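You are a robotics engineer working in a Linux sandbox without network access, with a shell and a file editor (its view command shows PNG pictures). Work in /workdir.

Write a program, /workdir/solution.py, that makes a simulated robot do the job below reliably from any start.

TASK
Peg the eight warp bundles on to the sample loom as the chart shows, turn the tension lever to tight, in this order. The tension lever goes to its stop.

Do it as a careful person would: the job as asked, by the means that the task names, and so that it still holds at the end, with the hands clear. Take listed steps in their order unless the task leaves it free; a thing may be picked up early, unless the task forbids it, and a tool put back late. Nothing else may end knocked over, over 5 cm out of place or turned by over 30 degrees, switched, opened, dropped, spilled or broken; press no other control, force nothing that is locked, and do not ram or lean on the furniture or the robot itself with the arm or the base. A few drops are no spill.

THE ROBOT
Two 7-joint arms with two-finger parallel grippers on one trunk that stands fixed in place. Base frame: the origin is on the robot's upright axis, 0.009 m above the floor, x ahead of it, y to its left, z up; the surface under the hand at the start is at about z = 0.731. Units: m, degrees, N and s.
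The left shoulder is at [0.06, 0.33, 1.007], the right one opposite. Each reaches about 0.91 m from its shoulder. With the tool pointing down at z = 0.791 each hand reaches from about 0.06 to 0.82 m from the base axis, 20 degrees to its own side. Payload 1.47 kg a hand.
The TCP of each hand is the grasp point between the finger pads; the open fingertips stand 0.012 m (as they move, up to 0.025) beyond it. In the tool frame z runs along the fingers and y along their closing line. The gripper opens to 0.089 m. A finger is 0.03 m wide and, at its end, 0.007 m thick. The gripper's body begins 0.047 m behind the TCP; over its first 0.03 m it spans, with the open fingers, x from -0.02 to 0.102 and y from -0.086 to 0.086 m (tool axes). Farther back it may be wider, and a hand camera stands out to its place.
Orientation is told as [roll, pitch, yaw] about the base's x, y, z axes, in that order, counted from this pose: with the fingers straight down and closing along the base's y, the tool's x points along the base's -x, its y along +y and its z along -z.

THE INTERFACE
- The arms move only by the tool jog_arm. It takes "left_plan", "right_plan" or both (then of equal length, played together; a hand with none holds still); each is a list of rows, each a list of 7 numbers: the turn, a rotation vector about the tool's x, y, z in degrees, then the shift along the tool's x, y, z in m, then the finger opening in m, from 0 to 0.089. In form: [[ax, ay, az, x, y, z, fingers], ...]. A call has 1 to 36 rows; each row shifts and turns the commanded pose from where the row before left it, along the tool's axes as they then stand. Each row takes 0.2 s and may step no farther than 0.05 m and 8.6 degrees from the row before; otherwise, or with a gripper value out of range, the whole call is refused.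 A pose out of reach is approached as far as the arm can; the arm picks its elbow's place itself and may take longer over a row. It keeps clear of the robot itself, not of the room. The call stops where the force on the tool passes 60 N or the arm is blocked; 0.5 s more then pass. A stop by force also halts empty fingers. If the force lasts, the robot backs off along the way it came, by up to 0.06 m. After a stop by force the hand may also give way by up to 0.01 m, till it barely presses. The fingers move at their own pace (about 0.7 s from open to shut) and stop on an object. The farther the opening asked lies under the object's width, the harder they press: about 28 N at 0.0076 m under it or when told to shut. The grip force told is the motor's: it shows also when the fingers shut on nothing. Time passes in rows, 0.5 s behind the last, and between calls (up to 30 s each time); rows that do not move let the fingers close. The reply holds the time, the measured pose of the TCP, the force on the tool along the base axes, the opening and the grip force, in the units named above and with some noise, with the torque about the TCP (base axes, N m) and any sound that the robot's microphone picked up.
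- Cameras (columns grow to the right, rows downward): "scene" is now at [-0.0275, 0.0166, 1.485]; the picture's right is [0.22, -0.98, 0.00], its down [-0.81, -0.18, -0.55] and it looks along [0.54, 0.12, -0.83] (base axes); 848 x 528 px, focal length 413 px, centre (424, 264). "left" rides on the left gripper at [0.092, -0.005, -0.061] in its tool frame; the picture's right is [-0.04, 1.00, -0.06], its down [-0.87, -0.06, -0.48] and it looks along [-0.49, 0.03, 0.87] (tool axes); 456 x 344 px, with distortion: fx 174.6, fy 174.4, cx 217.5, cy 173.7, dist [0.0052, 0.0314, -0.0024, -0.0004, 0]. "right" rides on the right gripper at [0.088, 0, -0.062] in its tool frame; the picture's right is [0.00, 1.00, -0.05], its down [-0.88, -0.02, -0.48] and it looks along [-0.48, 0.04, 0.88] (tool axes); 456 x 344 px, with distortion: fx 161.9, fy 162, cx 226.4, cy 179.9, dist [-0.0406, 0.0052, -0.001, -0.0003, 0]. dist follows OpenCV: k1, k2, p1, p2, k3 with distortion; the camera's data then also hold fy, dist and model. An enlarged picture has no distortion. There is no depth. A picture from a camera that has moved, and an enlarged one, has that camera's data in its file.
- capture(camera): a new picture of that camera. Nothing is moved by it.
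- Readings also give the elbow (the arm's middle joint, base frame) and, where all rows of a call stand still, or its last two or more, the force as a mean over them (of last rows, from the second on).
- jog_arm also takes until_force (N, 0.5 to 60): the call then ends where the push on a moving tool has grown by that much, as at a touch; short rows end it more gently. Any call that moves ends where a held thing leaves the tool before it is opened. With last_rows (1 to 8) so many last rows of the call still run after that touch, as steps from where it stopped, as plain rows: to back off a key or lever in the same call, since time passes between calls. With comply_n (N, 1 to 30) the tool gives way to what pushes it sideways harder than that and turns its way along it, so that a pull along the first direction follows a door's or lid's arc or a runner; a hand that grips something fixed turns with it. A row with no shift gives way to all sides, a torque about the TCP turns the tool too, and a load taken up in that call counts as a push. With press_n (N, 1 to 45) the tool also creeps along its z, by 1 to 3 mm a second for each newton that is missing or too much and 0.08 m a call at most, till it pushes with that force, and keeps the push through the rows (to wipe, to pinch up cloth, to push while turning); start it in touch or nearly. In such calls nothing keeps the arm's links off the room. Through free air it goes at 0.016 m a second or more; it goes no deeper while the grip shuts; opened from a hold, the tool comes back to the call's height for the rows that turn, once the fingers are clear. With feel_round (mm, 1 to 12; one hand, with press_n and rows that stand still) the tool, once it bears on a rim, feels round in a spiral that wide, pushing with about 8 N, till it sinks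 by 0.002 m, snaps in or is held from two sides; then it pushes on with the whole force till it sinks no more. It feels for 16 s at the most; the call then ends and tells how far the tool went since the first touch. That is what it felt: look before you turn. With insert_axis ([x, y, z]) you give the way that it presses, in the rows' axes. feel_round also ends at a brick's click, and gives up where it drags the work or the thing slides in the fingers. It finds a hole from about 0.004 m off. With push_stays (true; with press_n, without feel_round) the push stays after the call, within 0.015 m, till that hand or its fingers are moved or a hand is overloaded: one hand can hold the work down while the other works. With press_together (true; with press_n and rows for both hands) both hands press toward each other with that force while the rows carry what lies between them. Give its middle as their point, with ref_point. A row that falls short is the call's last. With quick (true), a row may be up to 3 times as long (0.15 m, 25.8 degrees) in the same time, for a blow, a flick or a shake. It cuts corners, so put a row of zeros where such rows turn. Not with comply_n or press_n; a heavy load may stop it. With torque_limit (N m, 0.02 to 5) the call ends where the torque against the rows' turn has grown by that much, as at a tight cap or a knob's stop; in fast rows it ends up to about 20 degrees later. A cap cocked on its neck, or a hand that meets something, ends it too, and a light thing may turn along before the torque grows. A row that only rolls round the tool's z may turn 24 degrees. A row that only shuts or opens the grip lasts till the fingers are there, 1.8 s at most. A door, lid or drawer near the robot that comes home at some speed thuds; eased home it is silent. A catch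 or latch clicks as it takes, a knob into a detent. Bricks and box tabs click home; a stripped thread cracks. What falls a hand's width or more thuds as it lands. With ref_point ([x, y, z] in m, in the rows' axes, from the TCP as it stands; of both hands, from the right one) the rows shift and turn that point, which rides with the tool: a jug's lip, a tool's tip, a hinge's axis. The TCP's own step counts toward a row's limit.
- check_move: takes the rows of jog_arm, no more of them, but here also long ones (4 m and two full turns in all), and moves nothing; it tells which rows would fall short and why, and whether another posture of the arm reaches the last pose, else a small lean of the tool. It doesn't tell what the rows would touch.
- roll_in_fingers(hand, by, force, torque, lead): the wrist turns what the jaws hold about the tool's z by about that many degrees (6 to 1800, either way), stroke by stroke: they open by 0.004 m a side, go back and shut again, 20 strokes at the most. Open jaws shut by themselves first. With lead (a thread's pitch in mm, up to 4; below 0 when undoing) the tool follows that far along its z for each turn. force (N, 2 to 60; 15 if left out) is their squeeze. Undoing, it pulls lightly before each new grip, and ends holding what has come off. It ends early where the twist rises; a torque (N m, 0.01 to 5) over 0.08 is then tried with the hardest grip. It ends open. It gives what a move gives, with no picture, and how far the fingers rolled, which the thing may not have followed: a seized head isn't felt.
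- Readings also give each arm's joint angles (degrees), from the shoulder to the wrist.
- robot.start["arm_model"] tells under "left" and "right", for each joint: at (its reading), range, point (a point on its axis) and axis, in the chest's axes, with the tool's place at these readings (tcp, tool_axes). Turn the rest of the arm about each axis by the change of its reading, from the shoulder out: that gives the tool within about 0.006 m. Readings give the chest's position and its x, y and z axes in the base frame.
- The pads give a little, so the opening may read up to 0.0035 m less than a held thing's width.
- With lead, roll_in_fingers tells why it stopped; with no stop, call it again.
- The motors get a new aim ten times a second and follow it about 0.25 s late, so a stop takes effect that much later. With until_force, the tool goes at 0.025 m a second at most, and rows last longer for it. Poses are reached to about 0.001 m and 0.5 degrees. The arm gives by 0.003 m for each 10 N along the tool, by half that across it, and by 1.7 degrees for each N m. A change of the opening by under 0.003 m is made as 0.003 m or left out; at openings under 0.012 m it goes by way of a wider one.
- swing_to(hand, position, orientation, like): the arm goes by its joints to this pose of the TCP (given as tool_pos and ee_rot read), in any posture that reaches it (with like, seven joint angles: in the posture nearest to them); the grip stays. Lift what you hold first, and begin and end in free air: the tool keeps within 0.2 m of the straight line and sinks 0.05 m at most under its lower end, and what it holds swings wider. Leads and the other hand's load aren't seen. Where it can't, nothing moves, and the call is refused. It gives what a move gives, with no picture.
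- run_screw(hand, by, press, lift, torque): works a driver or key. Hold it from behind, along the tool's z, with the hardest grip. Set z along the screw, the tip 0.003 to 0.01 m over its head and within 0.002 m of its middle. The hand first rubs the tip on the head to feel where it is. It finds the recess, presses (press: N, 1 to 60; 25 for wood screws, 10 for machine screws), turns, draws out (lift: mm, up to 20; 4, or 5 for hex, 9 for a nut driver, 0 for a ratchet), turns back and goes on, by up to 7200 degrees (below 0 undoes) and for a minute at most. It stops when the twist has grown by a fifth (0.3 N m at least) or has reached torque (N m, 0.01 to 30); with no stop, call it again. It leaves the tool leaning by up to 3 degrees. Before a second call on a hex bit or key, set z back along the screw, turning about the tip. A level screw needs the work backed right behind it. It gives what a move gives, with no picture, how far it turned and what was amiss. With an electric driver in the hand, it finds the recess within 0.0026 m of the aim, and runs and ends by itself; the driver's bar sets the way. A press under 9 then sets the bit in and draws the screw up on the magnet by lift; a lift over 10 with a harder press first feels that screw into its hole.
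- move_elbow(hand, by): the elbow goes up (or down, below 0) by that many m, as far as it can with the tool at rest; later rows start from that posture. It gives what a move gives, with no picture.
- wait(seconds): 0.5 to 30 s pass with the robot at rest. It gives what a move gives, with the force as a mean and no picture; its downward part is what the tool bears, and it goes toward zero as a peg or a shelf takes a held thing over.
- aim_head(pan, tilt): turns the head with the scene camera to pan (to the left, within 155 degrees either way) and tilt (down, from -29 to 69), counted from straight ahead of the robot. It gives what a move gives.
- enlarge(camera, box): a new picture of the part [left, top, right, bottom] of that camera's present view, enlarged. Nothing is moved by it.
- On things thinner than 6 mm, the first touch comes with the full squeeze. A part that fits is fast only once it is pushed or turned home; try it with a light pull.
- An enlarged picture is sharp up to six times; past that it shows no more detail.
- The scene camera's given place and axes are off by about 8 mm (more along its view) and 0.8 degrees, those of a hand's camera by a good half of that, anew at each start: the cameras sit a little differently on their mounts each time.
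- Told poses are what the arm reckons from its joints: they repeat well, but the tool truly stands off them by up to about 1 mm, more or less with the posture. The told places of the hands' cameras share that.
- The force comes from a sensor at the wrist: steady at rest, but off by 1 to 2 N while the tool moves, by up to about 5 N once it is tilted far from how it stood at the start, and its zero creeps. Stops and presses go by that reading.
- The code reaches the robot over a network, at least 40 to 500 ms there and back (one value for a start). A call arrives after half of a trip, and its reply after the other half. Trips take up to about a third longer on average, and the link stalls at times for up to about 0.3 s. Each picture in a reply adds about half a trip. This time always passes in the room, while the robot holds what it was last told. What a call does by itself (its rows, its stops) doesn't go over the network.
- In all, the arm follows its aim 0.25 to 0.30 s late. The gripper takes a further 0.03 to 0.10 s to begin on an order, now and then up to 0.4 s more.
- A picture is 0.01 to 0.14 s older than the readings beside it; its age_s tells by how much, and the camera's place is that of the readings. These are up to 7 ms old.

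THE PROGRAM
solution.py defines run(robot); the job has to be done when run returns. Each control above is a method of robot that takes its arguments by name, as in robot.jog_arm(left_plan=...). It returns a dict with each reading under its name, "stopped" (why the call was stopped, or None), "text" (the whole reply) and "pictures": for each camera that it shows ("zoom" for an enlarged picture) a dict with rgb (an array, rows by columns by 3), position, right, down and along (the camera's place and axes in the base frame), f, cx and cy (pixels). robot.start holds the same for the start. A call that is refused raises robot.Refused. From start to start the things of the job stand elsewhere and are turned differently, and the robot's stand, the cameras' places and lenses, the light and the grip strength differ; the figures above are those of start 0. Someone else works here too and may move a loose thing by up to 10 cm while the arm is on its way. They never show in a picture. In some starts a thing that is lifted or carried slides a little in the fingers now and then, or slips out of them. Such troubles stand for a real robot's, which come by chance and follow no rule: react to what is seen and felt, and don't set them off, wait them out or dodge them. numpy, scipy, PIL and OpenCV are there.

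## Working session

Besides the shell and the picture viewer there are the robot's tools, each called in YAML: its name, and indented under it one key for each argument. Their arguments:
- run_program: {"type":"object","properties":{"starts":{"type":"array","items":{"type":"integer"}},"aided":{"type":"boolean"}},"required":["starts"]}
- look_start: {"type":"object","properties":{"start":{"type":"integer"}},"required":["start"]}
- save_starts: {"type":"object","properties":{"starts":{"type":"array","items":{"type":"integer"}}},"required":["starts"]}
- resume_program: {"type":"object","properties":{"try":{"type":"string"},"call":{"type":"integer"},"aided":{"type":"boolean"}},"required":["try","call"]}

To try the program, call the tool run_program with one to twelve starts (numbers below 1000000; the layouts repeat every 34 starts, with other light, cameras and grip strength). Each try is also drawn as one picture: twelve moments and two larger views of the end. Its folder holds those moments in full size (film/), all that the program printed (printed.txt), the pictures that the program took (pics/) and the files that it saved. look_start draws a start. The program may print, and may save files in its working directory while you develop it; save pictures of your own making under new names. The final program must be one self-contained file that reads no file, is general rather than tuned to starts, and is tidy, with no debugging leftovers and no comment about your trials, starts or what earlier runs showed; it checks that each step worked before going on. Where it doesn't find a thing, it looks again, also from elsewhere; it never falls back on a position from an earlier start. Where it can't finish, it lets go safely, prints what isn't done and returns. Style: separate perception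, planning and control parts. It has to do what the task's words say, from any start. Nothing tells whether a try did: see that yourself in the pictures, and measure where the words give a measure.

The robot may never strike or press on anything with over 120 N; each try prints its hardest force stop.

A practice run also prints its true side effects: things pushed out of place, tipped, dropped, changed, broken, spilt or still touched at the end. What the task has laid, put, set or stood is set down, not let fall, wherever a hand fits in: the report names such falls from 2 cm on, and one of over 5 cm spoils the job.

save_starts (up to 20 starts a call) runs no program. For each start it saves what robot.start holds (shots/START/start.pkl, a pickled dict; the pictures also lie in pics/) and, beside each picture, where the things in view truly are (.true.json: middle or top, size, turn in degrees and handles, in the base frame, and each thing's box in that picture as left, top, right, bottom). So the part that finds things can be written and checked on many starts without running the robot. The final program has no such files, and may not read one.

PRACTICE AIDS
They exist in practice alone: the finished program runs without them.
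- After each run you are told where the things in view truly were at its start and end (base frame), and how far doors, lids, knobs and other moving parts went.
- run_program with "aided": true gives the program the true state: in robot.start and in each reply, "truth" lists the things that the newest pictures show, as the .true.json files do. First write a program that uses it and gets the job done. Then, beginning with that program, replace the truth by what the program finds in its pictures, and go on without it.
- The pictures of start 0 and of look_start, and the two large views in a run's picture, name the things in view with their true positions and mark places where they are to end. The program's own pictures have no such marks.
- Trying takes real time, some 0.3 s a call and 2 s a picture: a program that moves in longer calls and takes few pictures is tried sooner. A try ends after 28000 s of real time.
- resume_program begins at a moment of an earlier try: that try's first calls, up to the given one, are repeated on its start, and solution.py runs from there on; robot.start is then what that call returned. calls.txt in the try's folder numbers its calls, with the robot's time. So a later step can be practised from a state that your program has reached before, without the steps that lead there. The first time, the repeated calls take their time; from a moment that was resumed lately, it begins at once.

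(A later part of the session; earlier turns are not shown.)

View /tmp/m.png

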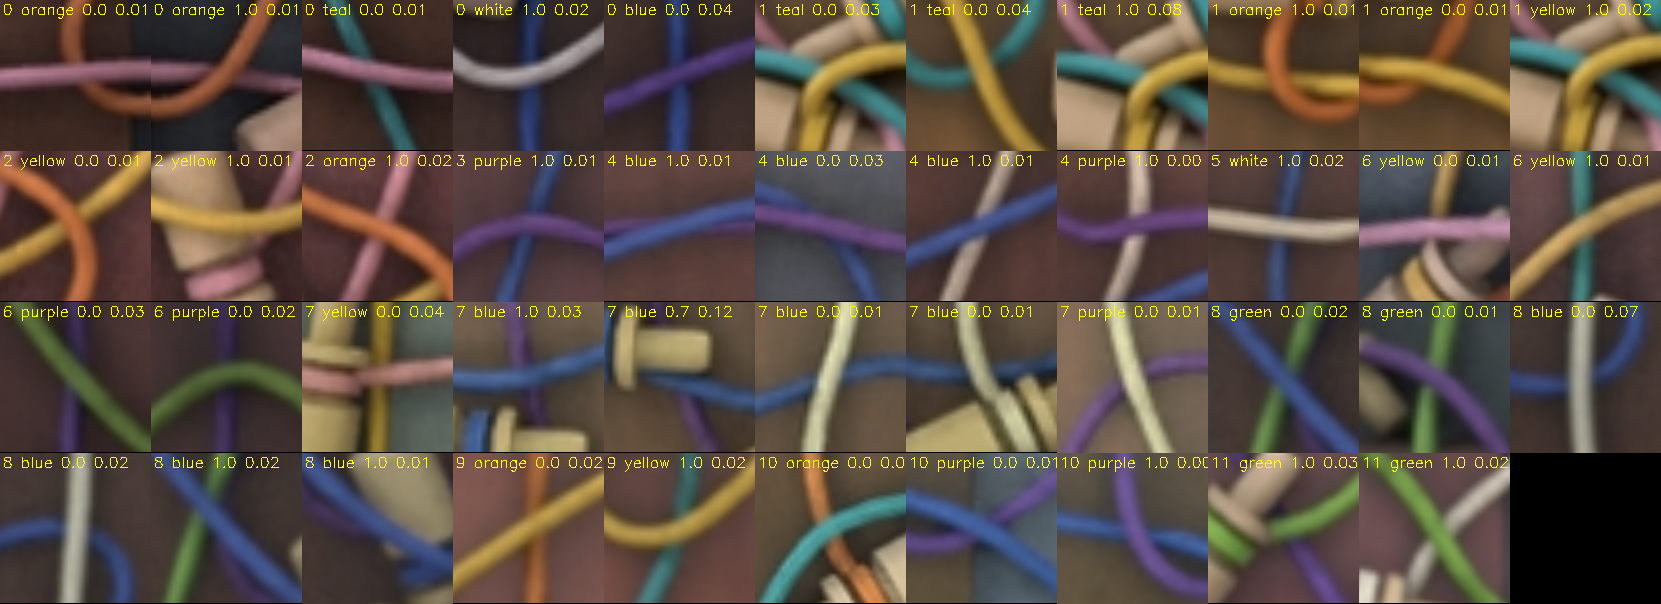

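```bash
cd /workdir && wc -l src/* && cat src/a_head.py src/b_view.py src/f_table.py
```

```text
   98 src/a_head.py
   94 src/b_view.py
  141 src/c_loom.py
  153 src/d_peg.py
   68 src/e_chart.py
  206 src/f_table.py
   22 src/g_lever.py
   64 src/m_kin.py
  176 src/n_grasp.py
   89 src/o_poses.py
  228 src/p_rig.py
   64 src/q_setup.py
  182 src/r_fetch.py
  251 src/s_string.py
  103 src/t_job.py
 1939 total
"""Warp the sample loom as its chart shows, then pull the tension lever to tight.

One hand lifts a bundle off the table. Its pegs hang head down, so each hand in turn catches one
from below, along the peg's axis. Both hands then lay the cord into its lane and press the pegs home.
Lengths are in metres and angles in degrees; poses are 4 x 4 matrices in the base frame.
"""
import itertools
from dataclasses import dataclass, field

import cv2
import numpy as np
from scipy import ndimage, optimize
from scipy.spatial import cKDTree
from scipy.spatial.transform import Rotation

X, Y, Z = np.eye(3)


# ======================================================================================
# Geometry
# ======================================================================================

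def norm(v):
    return np.linalg.norm(v, axis=-1)


def unit(v):
    v = np.asarray(v, float)
    return v / np.maximum(np.linalg.norm(v, axis=-1, keepdims=True), 1e-12)


def turn(axis, degrees):
    return Rotation.from_rotvec(unit(axis) * degrees, degrees=True).as_matrix()


def rotvec(matrix):
    return Rotation.from_matrix(matrix).as_rotvec(degrees=True)


def wrap(degrees):
    return (degrees + 180.0) % 360.0 - 180.0


def heading(v):
    return np.degrees(np.arctan2(v[1], v[0]))


def angle_between(a, b):
    return np.degrees(np.arccos(np.clip(unit(a) @ unit(b), -1.0, 1.0)))


def roll_pitch_yaw(matrix):
    yaw = heading(matrix[:, 0])
    rest = turn(Z, -yaw) @ matrix
    return np.array([heading([rest[1, 1], -rest[1, 2]]), heading([rest[0, 0], -rest[2, 0]]), yaw])


def pose_of(position=(0.0, 0.0, 0.0), axes=np.eye(3)):
    pose = np.eye(4)
    pose[:3, :3], pose[:3, 3] = axes, position
    return pose


def inverse(pose):
    return pose_of(-pose[:3, :3].T @ pose[:3, 3], pose[:3, :3].T)


def apply(pose, points):
    return np.asarray(points, float) @ pose[:3, :3].T + pose[:3, 3]


def shifted(pose, by):
    return pose_of(pose[:3, 3] + by, pose[:3, :3])


def at_height(pose, z):
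    return shifted(pose, (z - pose[2, 3]) * Z)


def blend(a, b, share):
    between = Rotation.from_rotvec(share * rotvec(a[:3, :3].T @ b[:3, :3]), degrees=True).as_matrix()
    return pose_of(a[:3, 3] + share * (b[:3, 3] - a[:3, 3]), a[:3, :3] @ between)


def axes_from(z, x):
    """Right-handed axes with this z and an x as near as can be to the one given."""
    z = unit(z)
    y = unit(np.cross(z, x))
    return np.column_stack([np.cross(y, z), y, z])


def lattice(*ticks):
    return np.stack(np.meshgrid(*ticks, indexing="ij"), -1)


FINGERS_DOWN = axes_from(-Z, -X)


# ======================================================================================
# Perception: pictures
# ======================================================================================

@dataclass
class View:
    """A picture without distortion; the pose's axes are its right, down and along."""
    rgb: np.ndarray
    pose: np.ndarray
    f: float
    centre: np.ndarray

    @property
    def eye(self):
        return self.pose[:3, 3]

    def seen_from(self, pose):
        return View(self.rgb, pose, self.f, self.centre)

    def within(self, frame):
        """The same picture, for points given in this frame."""
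        return self.seen_from(inverse(frame) @ self.pose)

    def project(self, points):
        local = (np.asarray(points, float) - self.eye) @ self.pose[:3, :3]
        return self.f * local[..., :2] / np.maximum(local[..., 2:], 1e-4) + self.centre

    def rays(self, pixels):
        flat = (np.asarray(pixels, float) - self.centre) / self.f
        return unit(np.concatenate([flat, np.ones_like(flat[..., :1])], -1) @ self.pose[:3, :3].T)

    def on_level(self, pixels, z):
        rays = self.rays(pixels)
        return self.eye + rays * ((z - self.eye[2]) / rays[..., 2])[..., None]

    def shows(self, points, margin=0.0):
        pixels = self.project(points)
        return np.all((pixels >= margin) & (pixels <= np.array(self.rgb.shape[1::-1]) - 1 - margin), -1)

    def colours(self, points):
        """Colours seen at a two-dimensional array of points."""
        return sample(self.rgb, self.project(points))


def sample(image, pixels):
    return cv2.remap(image, np.clip(pixels, -9.0, 9999.0).astype(np.float32), None, cv2.INTER_LINEAR,
                     borderMode=cv2.BORDER_REPLICATE)


def blur(image, sigma):
    return cv2.GaussianBlur(image.astype(np.float32), (0, 0), sigma)


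def disc(radius):
    ticks = np.arange(-int(radius), int(radius) + 1)
    return (norm(lattice(ticks, ticks)) <= radius).astype(np.uint8)


def peaks(score, spacing, least):
    """Row and column of the local maxima, best first."""
    found = np.argwhere((score >= ndimage.maximum_filter(score, spacing)) & (score > least))
    return found[np.argsort(-score[tuple(found.T)])]


def camera_pose(picture):
    axes = np.column_stack([picture["right"], picture["down"], picture["along"]])
    return pose_of(picture["position"], Rotation.from_matrix(axes).as_matrix())


def view_of(picture):
    return View(picture["rgb"].astype(np.float32), camera_pose(picture), float(picture["f"]),
                np.array([picture["cx"], picture["cy"]]) - 0.5)


def stitch(whole, parts):
    """One sharp view from a wide picture and enlargements of its parts, evened out in exposure."""
    scale = min(part.f for part in parts) / whole.f

    def spread(view, image):
        zoom = scale * whole.f / view.f
        matrix = np.column_stack([zoom * np.eye(2), scale * whole.centre - zoom * view.centre])
        return cv2.warpAffine(image, matrix, tuple(int(scale * (n - 1)) for n in whole.rgb.shape[1::-1]))

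    base = spread(whole, whole.rgb)
    rgb = base.copy()
    for part in parts:
        inside = cv2.erode(spread(part, np.ones(part.rgb.shape[:2], np.float32)), disc(3)) > 0.99
        sharp = spread(part, part.rgb)[inside]
        ranks = np.linspace(1, 99, 15)
        levels = [np.r_[0.0, np.percentile(pixels, ranks), 400.0] for pixels in (sharp, base[inside])]
        rgb[inside] = np.interp(sharp, *levels)
    return View(rgb, whole.pose, scale * whole.f, scale * whole.centre)


# ======================================================================================
# Perception: the bundles on the table (all in the loom's frame)
# ======================================================================================

TABLE = -0.075
LYING = TABLE + 0.011
CELL = 0.001
PLAN = lattice(np.arange(-0.14, 0.42, CELL), np.arange(-0.70, 0.70, CELL), [LYING])[:, :, 0]
LOOM_AREA = (np.abs(PLAN[..., 1]) < 0.155) & (np.abs(PLAN[..., 0] - 0.10) < 0.175)
CORD_LENGTH, CORD_RADIUS, CORD_STEP = 0.236, 0.0025, 0.004


@dataclass
class Bundle:
    """One bundle: its pegs that are seen, points along its cord, which of these show, and the lanes that lie across it."""
    lane: int
    pegs: list
    cord: np.ndarray
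    shows: np.ndarray
    under: set


def cells(points):
    """The indices into PLAN of these points."""
    index = np.round((np.asarray(points) - PLAN[0, 0])[..., :2] / CELL).astype(int)
    return tuple(np.moveaxis(np.clip(index, 0, np.array(PLAN.shape[:2]) - 1), -1, 0))


def footprint(points):
    """The cells of PLAN within the hull of these points."""
    hull = cv2.convexHull(np.column_stack(cells(points)[::-1]).astype(np.int32))
    return cv2.fillConvexPoly(np.zeros(PLAN.shape[:2], np.uint8), hull, 1) > 0


def grown(mask, by):
    return cv2.dilate(mask.astype(np.uint8), disc(by / CELL)) > 0


def lying(peg):
    return [(peg.at(HEAD_FOOT)[2] - LYING) / 0.005, peg.axis[2] / 0.15]


def peg_colours(view, peg):
    """The colours of the peg's head, band and pin, on the side that faces the eye."""
    frame = peg.facing(view.eye)
    angles = np.radians(np.linspace(-40, 40, 9))
    spokes = np.column_stack([np.cos(angles), np.sin(angles), 0 * angles])
    parts = ((PEG_RADIUS, HEAD_FOOT - 0.008, HEAD_FOOT - 0.002), (BAND_RADIUS, BAND - 0.0007, BAND + 0.0007),
             (PIN_RADIUS, 0.006, PIN_TIP - 0.003))
    return [np.median(view.colours(apply(frame, radius * spokes[:, None] + np.outer(np.linspace(first, last, 5), Z))),
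                      (0, 1)) + 1.0 for radius, first, last in parts]


def peg_stencil(direction):
    """Weights that answer to a bright peg, pointing this way, on a darker ground."""
    ticks = np.arange(-34, 35) * CELL
    along, across = np.moveaxis(lattice(ticks, ticks) @ turn(Z, direction)[:2, :2], -1, 0)
    along, across = along + HEAD_FOOT, np.abs(across)
    stencil = np.zeros(along.shape, np.float32)
    for first, last, radius, beyond in ((HEAD_END, HEAD_FOOT, PEG_RADIUS, along < 0.0),
                                        (0.002, PIN_TIP, PIN_RADIUS, along > 0.003)):
        outside = np.maximum(np.maximum(first - along, along - last), across - radius)
        body, halo = (outside < -0.001) & (outside > -0.005), (outside > 0.001) & (outside < 0.004) & beyond
        halo &= (across > radius) | (np.abs(along - BAND) > 0.01)
        stencil += body / body.sum() - halo / halo.sum()
    return stencil


def find_pegs(view, area, level=LYING, least=0.55):
    """The pegs that lie in this area of PLAN."""
    window = ndimage.find_objects(grown(area, 0.02).astype(int))[0]
    points = PLAN[window] + (level - LYING) * Z
    rgb = view.colours(points) + 8.0
    tone = np.log(np.minimum(rgb[..., 0], 1.25 * rgb[..., 1]))
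    directions = np.arange(0, 360, 12)
    answers = []
    for direction in directions:
        stencil = peg_stencil(direction)
        mean, square = (cv2.filter2D(image, -1, np.abs(stencil) / 4) for image in (tone, tone ** 2))
        answers.append(cv2.filter2D(tone, -1, stencil / 4) / np.sqrt(np.maximum(square - mean ** 2, 0.0) + 0.1 ** 2))
    pegs = []
    for i, j in peaks(np.max(answers, 0) * (view.shows(points) & area[window]), 9, least)[:40]:
        if any(norm(points[i, j] - peg.at(HEAD_FOOT)) < 0.011 for peg in pegs):
            continue
        axis = turn(Z, directions[np.argmax([answer[i, j] for answer in answers])]) @ X
        found, share = fit_peg([view], Peg(points[i, j] - HEAD_FOOT * axis, axis), lying)
        if share > 0.53 and all(norm(found.at(HEAD_FOOT) - peg.at(HEAD_FOOT)) > 0.011 for peg in pegs):
            pegs.append(found)
    return pegs


def white_balance(view, pegs):
    """The gains that give the heads of these pegs the colour of their wood."""
    return 170.0 * PEG_WOOD / np.median([peg_colours(view, peg)[0] for peg in pegs], 0)


def peg_cells(view, peg):
    """The cells of PLAN that the peg hides from the eye."""
    across = peg.facing(view.eye)[:3, 1]
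    parts = (((HEAD_END, 0.0), PEG_RADIUS), ((0.0, PIN_TIP), PIN_RADIUS))
    corners = [np.vstack([peg.at(ends) + side * radius * across for side in (-1, 1)]) for ends, radius in parts]
    return np.any([footprint(view.on_level(view.project(four), LYING)) for four in corners], 0)


def cord_evidence(view, colour, points, directions):
    """How much it looks (0 to 1) as if a cord of this colour ran through each of these points in its direction."""
    across = np.cross(Z, directions)[:, None] * CORD_RADIUS * np.array([-1.8, 1.8, -0.4, 0.0, 0.4])[:, None]
    rgb = view.colours(points[:, None] + across) + 4.0
    likeness = np.exp(-(norm(tint(rgb[:, 2:]) - tint(colour)) / 0.17) ** 2).mean(1)
    contrast = np.sqrt(rgb[:, 2:].mean(1, keepdims=True)) - np.sqrt(rgb[:, :2])
    return likeness * np.clip(norm(contrast) / 1.8 * np.where(contrast.max(-1) > 0.0, 1.0, 0.25), 0.0, 1.0).mean(1)


def trace_cord(view, colour, ends, hidden):
    """The score and points of the likeliest smooth line of a cord's length from the first end, and to a second if given."""
    bends = np.radians([0, -6, 6, -14, 14, -24, 24, -36, 36])
    angles = np.radians(np.arange(0.0, 360.0, 10.0))
    lines, scores, finished = np.tile(ends[0], (len(angles), 1, 1)), np.zeros(len(angles)), []
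    for to_go in np.arange(1.02 * CORD_LENGTH, 0.0, -CORD_STEP):
        parents, bend = np.divmod(np.arange(len(angles) * len(bends)), len(bends))
        is_new = norm(lines[:, :-1] - lines[:, -1:]).min(1, initial=1.0) > CORD_RADIUS
        angles = angles[parents] + bends[bend]
        directions = np.column_stack([np.cos(angles), np.sin(angles), 0 * angles])
        points = lines[parents, -1] + CORD_STEP * directions
        evidence, is_hidden = cord_evidence(view, colour, points, directions), hidden[cells(points)]
        evidence[is_hidden] = np.clip(evidence[is_hidden], 0.25, 0.5)
        scores = scores[parents] + is_new[parents] * evidence - 0.45 - 0.9 * bends[bend] ** 2
        short = norm(points - ends[-1]) * (len(ends) > 1)
        order = np.argsort(np.maximum(short - to_go, 0.0) / 0.001 - scores)
        places = np.column_stack([points[:, :2] / 0.004, angles % (2 * np.pi) / 0.45]).round() @ [1e6, 1e2, 1.0]
        kept = order[np.sort(np.unique(places[order], return_index=True)[1])[:1200]]
        lines, angles, scores = np.hstack([lines[parents[kept]], points[kept, None]]), angles[kept], scores[kept]
        if to_go < 0.04:
            finals = scores - short[kept] / 0.001 - 30.0 * to_go
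            finished.append((finals.max(), lines[finals.argmax()]))
    return max(finished, key=lambda line: line[0])


def lies_across(view, top, bottom, bottom_pegs):
    """Whether the cord of one bundle is seen to pass over the cord or a peg of another."""
    def fine(cord):
        return ndimage.zoom(cord, (8, 1), order=1, mode="nearest")[16:-16]

    points = fine(top.cord)
    colours = np.array([np.median(view.colours(bundle.cord[None])[0], 0) for bundle in (bottom, top)])
    crossings, count = ndimage.label(cKDTree(fine(bottom.cord)).query(points)[0] < 0.001)
    lanes, gaps = nearest_lane(view.colours(points[None])[0], colours)
    return (np.sum(top.shows & bottom_pegs[cells(top.cord)]) > 2
            or np.any(ndimage.mean(lanes * (gaps < 0.2), crossings, np.arange(count) + 1) > 0.5))


def find_bundles(view, pegs, palette):
    """Sort the pegs by their bands' colours and follow their cords, as they seem to lie on the level of PLAN."""
    lanes, gaps = nearest_lane(np.reshape([peg_colours(view, peg)[1] for peg in pegs], (-1, 3)), palette)
    pairs = {int(lane): [pegs[k] for k in np.argsort(gaps) if lanes[k] == lane][:2] for lane in lanes}
    bodies = {lane: np.any([peg_cells(view, peg) for peg in pair], 0) for lane, pair in pairs.items()}
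    hidden, bundles = np.any([~view.shows(PLAN), *bodies.values()], 0), []
    for lane, pair in pairs.items():
        ends = view.on_level(view.project([peg.at(BAND) for peg in pair]), LYING)
        _, cord = max((trace_cord(view, palette[lane], way, hidden) for way in itertools.permutations(ends)),
                      key=lambda line: line[0])
        shows = cord_evidence(view, palette[lane], cord, unit(np.gradient(cord, axis=0))) > 0.45
        bundles.append(Bundle(lane, pair, cord, shows, set()))
    for top, bottom in itertools.permutations(bundles, 2):
        if lies_across(view, top, bottom, bodies[bottom.lane]):
            bottom.under.add(top.lane)
    return bundles


def rectangle(outline):
    """The frame, with x along its length, and the half sides of the rectangle that fits most of this outline."""
    points = PLAN[outline[:, 0, 1], outline[:, 0, 0]]

    def frame(numbers):
        return pose_of([*numbers[:2], TABLE], turn(Z, np.degrees(numbers[2])))

    def misses(numbers):
        return np.max(np.abs(apply(inverse(frame(numbers)), points)[:, :2]) - numbers[3:], 1)

    length = np.linalg.eigh(np.cov(points.T))[1][:, -1]
    fit = optimize.least_squares(misses, [*points.mean(0)[:2], np.radians(heading(length)), 0.14, 0.10],
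                                 loss="cauchy", f_scale=0.003)
    return frame(fit.x), fit.x[3:]


def find_furniture(view, pegs):
    """The boards in view, and the cells covered by the pale things that stand behind them."""
    rgb = blur(view.colours(PLAN), 1.5)
    taken = np.any([LOOM_AREA] + [peg_cells(view, peg) for peg in pegs], 0)
    usable = view.shows(PLAN) & ~grown(taken, 0.003) & (PLAN[..., 0] > -0.09)
    warmth, brightness = np.log((rgb[..., 0] + 8.0) / (rgb[..., 2] + 8.0)), rgb.min(-1)
    is_table = usable & (warmth < np.percentile(warmth[usable], 40))

    def solid(mask, radius):
        mask = (mask & usable).astype(np.uint8)
        for operation, size in ((cv2.MORPH_OPEN, 0.005), (cv2.MORPH_CLOSE, 0.009), (cv2.MORPH_OPEN, radius)):
            mask = cv2.morphologyEx(mask, operation, disc(size / CELL))
        return mask

    pale = solid((brightness > 1.45 * np.median(brightness[is_table])) & (PLAN[..., 0] > 0.2), 0.008)
    warm = solid(warmth > np.median(warmth[is_table]) + 0.3, 0.012)
    outlines = cv2.findContours(warm, cv2.RETR_EXTERNAL, cv2.CHAIN_APPROX_NONE)[0]
    boards = [rectangle(outline) for outline in outlines if 0.04 < cv2.contourArea(outline) * CELL ** 2 < 0.08]
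    return boards, pale > 0
```

```bash
cd /workdir && cat src/n_grasp.py src/o_poses.py
```

```text
# ======================================================================================
# Planning: taking a peg off the table (all in the loom's frame)
# ======================================================================================

FINGERTIP = 0.0245
PICK_OPENING = 0.026
APPROACH = 0.09

# From x, to x, from y, to y, top: base, apron bar, back bar, raddle, label plate, lever.
LOOM_BLOCKS = ((-0.067, 0.270, -0.150, 0.150, -0.065), (-0.067, 0.016, -0.138, 0.138, 0.0),
               (0.212, 0.255, -0.138, 0.138, 0.0), (0.108, 0.122, -0.128, 0.128, 0.022),
               (-0.067, 0.060, -0.205, -0.150, -0.065), (-0.066, 0.020, -0.173, -0.138, 0.065))


@dataclass
class Grasp:
    """A pinch on a peg's head or, without a peg, on a cord."""
    pose: np.ndarray
    peg: Peg | None
    cost: float

    @property
    def place(self):
        return self.peg.at(HEAD_MIDDLE) if self.peg else apply(self.pose, FINGERTIP * Z)


def block(x0, x1, y0, y1, top):
    x, y, _ = np.moveaxis(PLAN, -1, 0)
    return np.where((x > x0) & (x < x1) & (y > y0) & (y < y1), top, TABLE)


def ground_heights(loom, boards, pale, strung):
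    """The height of everything but the loose bundles, for each cell of PLAN."""
    walls = np.interp(PLAN[..., 0], [0.025, 0.07, 0.16, 0.195], [0.008, -0.03, -0.03, 0.008])
    layers = [block(*numbers) for numbers in LOOM_BLOCKS] + [block(-0.067, 0.27, y, y + 0.012, walls) for y in (-0.139, 0.127)]
    for frame, half in boards:
        inset = half - np.abs(apply(inverse(frame), PLAN)[..., :2])
        layers.append(TABLE + (inset.min(-1) > 0.0) * np.where(inset[..., 0] < 0.029, 0.021, 0.006))
    behind = ndimage.distance_transform_edt(np.maximum.accumulate(grown(pale, 0.02), 0)) * CELL
    layers.append(TABLE + np.clip(4.0 * (behind - 0.018), 0.0, 0.3))
    for _, y, _ in loom.local(loom.holes[APRON, list(strung)]):
        layers.append(block(-PEG_RADIUS, loom.span + PEG_RADIUS, y - PEG_RADIUS, y + PEG_RADIUS, -HEAD_END))
    return np.max(layers, 0).astype(np.float32)


def gripper_points(opening):
    """Points, in tool axes, on the ends of the fingers and on the rest of the hand."""
    w, both = opening / 2, np.array([[-1.0], [1.0]])
    ends = [lattice(np.linspace(-0.015, 0.015, 7), (both * (w + np.array(ys))).ravel(), [z])
            for ys, z in (([0.0, 0.007], FINGERTIP), ([0.014], 0.0165))]
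    rest = [lattice([-0.018, 0.0, 0.018], [-w - y, w + y], [z])
            for y, z in ((0.014, 0.0), (0.014, -0.015), (0.02, -0.022), (0.027, -0.029), (0.039, -0.033), (0.051, -0.037),
                         (0.051, -0.06))]
    rest += [lattice(np.linspace(-0.03, 0.105, 10), np.linspace(-0.052, 0.052, 8), [-0.047]),
             lattice([-0.05, 0.03, 0.11], [-0.055, 0.055], [-0.09, -0.15, -0.25])]
    return [np.vstack([part.reshape(-1, 3) for part in parts]) for parts in (ends, rest)]


class Terrain:
    """What the gripper has to keep clear of: the ground, pegs, and cords, which rise toward their pegs and over edges."""

    def __init__(self, ground, pegs, cords, bands):
        heights, gives_way = ground.copy(), 0.002
        to_band = norm(cords[:, None, :2] - bands[:, :2]).min(1, initial=1.0)
        heights[cells(cords)] = cv2.dilate(ground, disc(6))[cells(cords)] + np.interp(to_band, [0.01, 0.04], [0.009, 0.004])
        for peg in pegs:
            for along in np.arange(HEAD_END, PIN_TIP - gives_way, CELL / 2):
                radius = PEG_RADIUS if along < 0.0 else PIN_RADIUS
                across = np.linspace(-1.0, 1.0, 35) * (radius - gives_way)
                where = cells(peg.at(along) + np.outer(across, unit(np.cross(peg.axis, Z))))
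                heights[where] = np.maximum(heights[where], peg.at(along)[2] + np.sqrt(radius ** 2 - across ** 2))
        self.tight, self.safe, self.wide = (cv2.dilate(heights, disc(margin / CELL)) for margin in (0.001, 0.003, 0.008))

    def clearance(self, poses, opening, tight=False):
        """How far the gripper could sink from each of these poses."""
        poses, gaps = np.reshape(poses, (-1, 4, 4)), []
        ends, rest = gripper_points(opening)
        for points, heights, margin in ((ends, self.tight if tight else self.safe, 0.0015), (rest, self.wide, 0.006)):
            placed = points @ poses[:, :3, :3].transpose(0, 2, 1) + poses[:, None, :3, 3]
            gaps.append(np.min(placed[..., 2] - heights[cells(placed)], 1) - margin)
        return np.minimum(*gaps)


def settled(peg, eye, ground):
    """The peg, moved along the line of sight to a height at which it can lie on this ground."""
    middle = peg.at(HEAD_MIDDLE)
    floors = ground[cells(peg.at(HEAD_FOOT - 0.003) + 0.003 * np.array([X, -X, Y, -Y]))] + PEG_RADIUS
    floor = floors[np.abs(floors + 0.001 - middle[2]).argmin()]
    height = floor if middle[2] < floor + 0.007 else middle[2]
    return peg.moved(pose_of((middle - eye) * (height - middle[2]) / (middle[2] - eye[2])))


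def peg_grasps(peg, terrain, cords):
    """Ways to pinch the peg's head from above, with their costs, cheapest first."""
    angles = lattice([0, 180], [0, -15, 15, -30, 30], [0, -10, 10, -20, 20, -32, 32], [0, -7, 7, -14, 14]).reshape(-1, 4)
    axes = Rotation.from_euler("ZYX", np.column_stack([heading(peg.axis) + angles[:, 0] + angles[:, 1], angles[:, 2:]]),
                               degrees=True).as_matrix() @ FINGERS_DOWN
    places = lattice(HEAD_MIDDLE + np.array([-0.016, -0.013, -0.009, -0.005, 0.0, 0.006, 0.012]), [0.0, -0.003, 0.003]).reshape(-1, 2)
    which, where = lattice(range(len(angles)), range(len(places))).reshape(-1, 2).T
    (_, yaw, pitch, roll), (along, aside) = angles[which].T, places[where].T
    poses = np.tile(np.eye(4), (len(which), 1, 1))
    poses[:, :3, :3] = axes[which]
    poses[:, :3, 3] = peg.at(along) + np.outer(aside, unit(np.cross(peg.axis, Z))) - 0.014 * poses[:, :3, 2]
    poses[:, 2, 3] -= np.minimum(terrain.clearance(poses, PICK_OPENING, tight=True), 0.0)

    def in_tool(points):
        return np.moveaxis((points - poses[:, None, :3, 3]) @ poses[:, :3, :3], -1, 0)

    x, _, z = in_tool(peg.at(np.arange(HEAD_END + 0.002, HEAD_FOOT, 0.001)))
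    hold = np.mean((np.abs(x) < 0.014) * np.clip((FINGERTIP - 0.0005 - z) / 0.006, 0.0, 1.0), 1)
    x, y, _ = in_tool(cords[norm((cords - peg.at(HEAD_MIDDLE))[:, :2]) < 0.035][::2])
    pinched = np.sum((np.abs(x) < 0.016) & (np.abs(y) > 0.006) & (np.abs(y) < PICK_OPENING / 2 + 0.006), 1)
    cramped = terrain.clearance(poses, PICK_OPENING) < -0.002
    costs = (5.0 * (1.0 - hold) ** 2 + np.minimum(pinched / 50.0, 2.5) + 0.7 * cramped + (yaw / 35.0) ** 2
             + (pitch / 50.0) ** 2 + (roll / 22.0) ** 2 + (aside / 0.006) ** 2 + ((along + 0.026) / 0.025) ** 2)
    return [Grasp(poses[k], peg, costs[k]) for k in np.argsort(costs) if hold[k] > 0.2]


def cord_grasps(bundle, terrain, others):
    """Ways to pinch the bundle's cord where it runs straight and clear of the other cords, cheapest first."""
    grasps, cord = [], bundle.cord
    for point in cord[::12]:
        near = cord[norm(cord - point) < 0.01]
        spreads, directions = np.linalg.eigh((near - point).T @ (near - point) / len(near))
        if len(near) < 50 or spreads[-1] < 0.005 ** 2:
            continue
        middle = near.mean(0)
        if any(norm(peg.at(BAND) - middle) < 0.035 for peg in bundle.pegs):
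            continue
        middle[2] = terrain.tight[cells(middle)] + FINGERTIP + 0.0015
        for along, yaw in itertools.product((directions[:, -1], -directions[:, -1]), (0, -25, 25)):
            pose = pose_of(middle, axes_from(-Z, turn(Z, yaw) @ along))
            own, foreign = (np.sum(np.abs(apply(inverse(pose), points)[:, :2]).max(1) < 0.023) for points in (cord, others))
            if not foreign and terrain.clearance(pose, PICK_OPENING) > -0.0005 and terrain.clearance(pose, 0.004) > -0.0005:
                grasps.append(Grasp(pose, None, 2.0 + 0.4 * max(own / len(near), 2.4) + (yaw / 50.0) ** 2))
    return sorted(grasps, key=lambda grasp: grasp.cost)


def best_grasp(grasps, terrain, strain):
    """The cheapest grasp that can be approached; None if there is none. `strain` gives the arm's cost of a pose."""
    best, tried = None, set()
    for grasp in grasps:
        if best is not None and grasp.cost > best.cost or len(tried) > 60:
            break
        way = [grasp.pose @ pose_of(-back * Z) for back in np.arange(0.01, APPROACH + 0.01, 0.01)]
        if grasp.pose[:3, :3].tobytes() in tried or terrain.clearance(way, PICK_OPENING, tight=True).min() < 0.0:
            continue
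        tried.add(grasp.pose[:3, :3].tobytes())
        grasp.cost += max(strain(grasp.pose), strain(way[-1]))
        if grasp.cost < (np.inf if best is None else best.cost):
            best = grasp
    return best


def lift_path(grasp, bundle, terrain):
    """Poses that peel the bundle off the table toward its far end, so that it drags as little as may be."""
    start = grasp.pose @ pose_of(-APPROACH * Z)
    ends = [peg.at(BAND) for peg in bundle.pegs] if len(bundle.pegs) > 1 else [grasp.pose[:3, 3], *bundle.cord]
    far = max(ends, key=lambda end: norm(end - grasp.pose[:3, 3])) if grasp.peg else grasp.pose[:3, 3]
    over = at_height(pose_of(far, start[:3, :3]), LYING + 0.20)
    path = [blend(start, over, share) for share in np.linspace(0.25, 1.0, 4)]
    path = [shifted(pose, np.clip(0.02 - terrain.clearance(pose, PICK_OPENING)[0], 0.0, 0.08) * Z) for pose in path]
    return [start, *path, at_height(over, LYING + 0.31)]


def free_strip(terrain, side):
    """The two ends of a strip of open, level ground that is long enough to lay a bundle out on."""
    level = cv2.morphologyEx(terrain.tight, cv2.MORPH_GRADIENT, disc(1)) < 0.002
    allowed = block(-0.08, 0.33, *sorted([0.2 * side, 0.56 * side]), 0.0) == 0.0
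    room, run = np.minimum(ndimage.distance_transform_edt(allowed & level) * CELL, 0.05), int(0.28 / CELL)
    sums = np.cumsum(room, 0)
    score = 2.0 * (sums[run:] - sums[:-run]) / run + np.minimum(room[run:], room[:-run])
    i, j = np.unravel_index(blur(score, 8.0).argmax(), score.shape)
    return [np.r_[PLAN[row, j, :2], terrain.tight[row, j]] for row in (i + run, i)]


# ======================================================================================
# Planning: a bundle between two hands, and the lever
# ======================================================================================

HELD = Peg(np.array([-0.0105, 0.0, 0.039]), turn(Y, -20.0) @ Z)   # in tool axes: a peg held ready for its hole


def inward(side, elevation, roll):
    """Tool axes that point toward the other hand's side; the camera is on top at roll 0 and below at -180."""
    return turn(X, -side * elevation) @ axes_from(-side * Y, Z) @ turn(Z, side * roll)


def attitude(side, pose):
    """The elevation and roll of a tool that points inward."""
    elevation = heading([-side * pose[1, 2], pose[2, 2]])
    roll = side * heading(inward(side, elevation, 0.0).T @ pose[:3, 0])
    return np.array([elevation, wrap(roll + 90.0) - 90.0])


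def bringing(held_point, place, axes):
    """The tool pose with these axes that has a point of what it holds at this place."""
    return pose_of(place - axes @ held_point, axes)


def is_ready(held):
    """Whether a peg held like this can be pressed into its hole."""
    off = held.at(HEAD_MIDDLE) - HELD.at(HEAD_MIDDLE)
    return angle_between(held.axis, HELD.axis) < 19.0 and abs(off[0]) < 0.007 and -0.007 < off[2] < 0.009


def station_top(loom, hands):
    """Where a bundle is held up for its pegs to be caught: beside the loom, with room for an arm below it."""
    x, y, z = loom.point(0.09, -0.28, 0.69)
    for top in np.linspace([max(x, 0.45), max(y, -0.14), z], [0.45, -0.05, z], 9):
        if all(hand.kinematics.ease(bringing([0.03, 0.0, 0.015], top, inward(hand.side, 0.0, -180.0))) > 15.0 for hand in hands):
            break
    return top


def within_reach(kinematics, pose):
    """The pose, with the tool leaning outward as far as the arm needs to reach it."""
    hinge = np.cross(pose[:3, 3] - kinematics.shoulder, Z)
    choices = [pose_of(pose[:3, 3], turn(hinge, lean) @ pose[:3, :3]) for lean in range(0, 70, 6)]
    return next((choice for choice in choices if kinematics.ease(choice) > 12.0), pose)


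def passing_path(side, pose, held, place, final_attitude, bulge):
    """Poses that take a held peg's cord end to this place, bowing out to the hand's own side."""
    band, first = held.at(BAND), attitude(side, pose)
    start = apply(pose, band)
    return [bringing(band, start + share * (place - start) + side * bulge * np.sin(np.pi * share) * Y,
                     inward(side, *(first + share * (final_attitude - first)))) for share in np.linspace(0.125, 1.0, 8)]


def catching_pose(side, peg):
    elevation = np.clip(heading([-side * peg.axis[1], peg.axis[2]]) - 20.0, 56.0, 77.0)
    return bringing(HELD.at(HEAD_MIDDLE), peg.at(HEAD_MIDDLE), inward(side, elevation, -180.0))


@dataclass
class Socket:
    """A hole, and the yaw with which a hand comes to it."""
    hole: np.ndarray
    yaw: float

    def pose(self, side, held, offset):
        """The tool pose that has the held peg upright, with its tip so far from the hole's mouth."""
        axes = turn(Z, self.yaw) @ inward(side, -70.0, 0.0)
        pin = axes @ held.axis
        return bringing(held.at(PIN_TIP), self.hole + offset, turn(np.cross(pin, -Z), angle_between(pin, -Z)) @ axes)


def share_out(hands, loom, lane):
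    """For each hand its socket in this lane, such that both arms are at ease."""
    def best(hand, bar):
        sockets = {lean: Socket(loom.holes[bar, lane], loom.yaw + hand.side * lean) for lean in (0, 10, 20, 30)}
        return max(((min(hand.kinematics.ease(socket.pose(hand.side, hand.held, 0.08 * Z)), 30.0) - lean / 2, socket)
                    for lean, socket in sockets.items()), key=lambda choice: choice[0])

    plans = [[best(hand, bar) for hand, bar in zip(hands, bars)] for bars in ((BACK, APRON), (APRON, BACK))]
    plan = max(plans, key=lambda choices: min(ease for ease, _ in choices))
    return {hand: socket for hand, (_, socket) in zip(hands, plan)}


def lever_pose(loom, angle, back=0.0):
    """The tool pose that holds the lever's knob end-on."""
    return loom.frame @ pose_of(LEVER_PIVOT, turn(Y, angle)) @ pose_of((KNOB_MIDDLE + 0.006 + back) * Z, FINGERS_DOWN)
```

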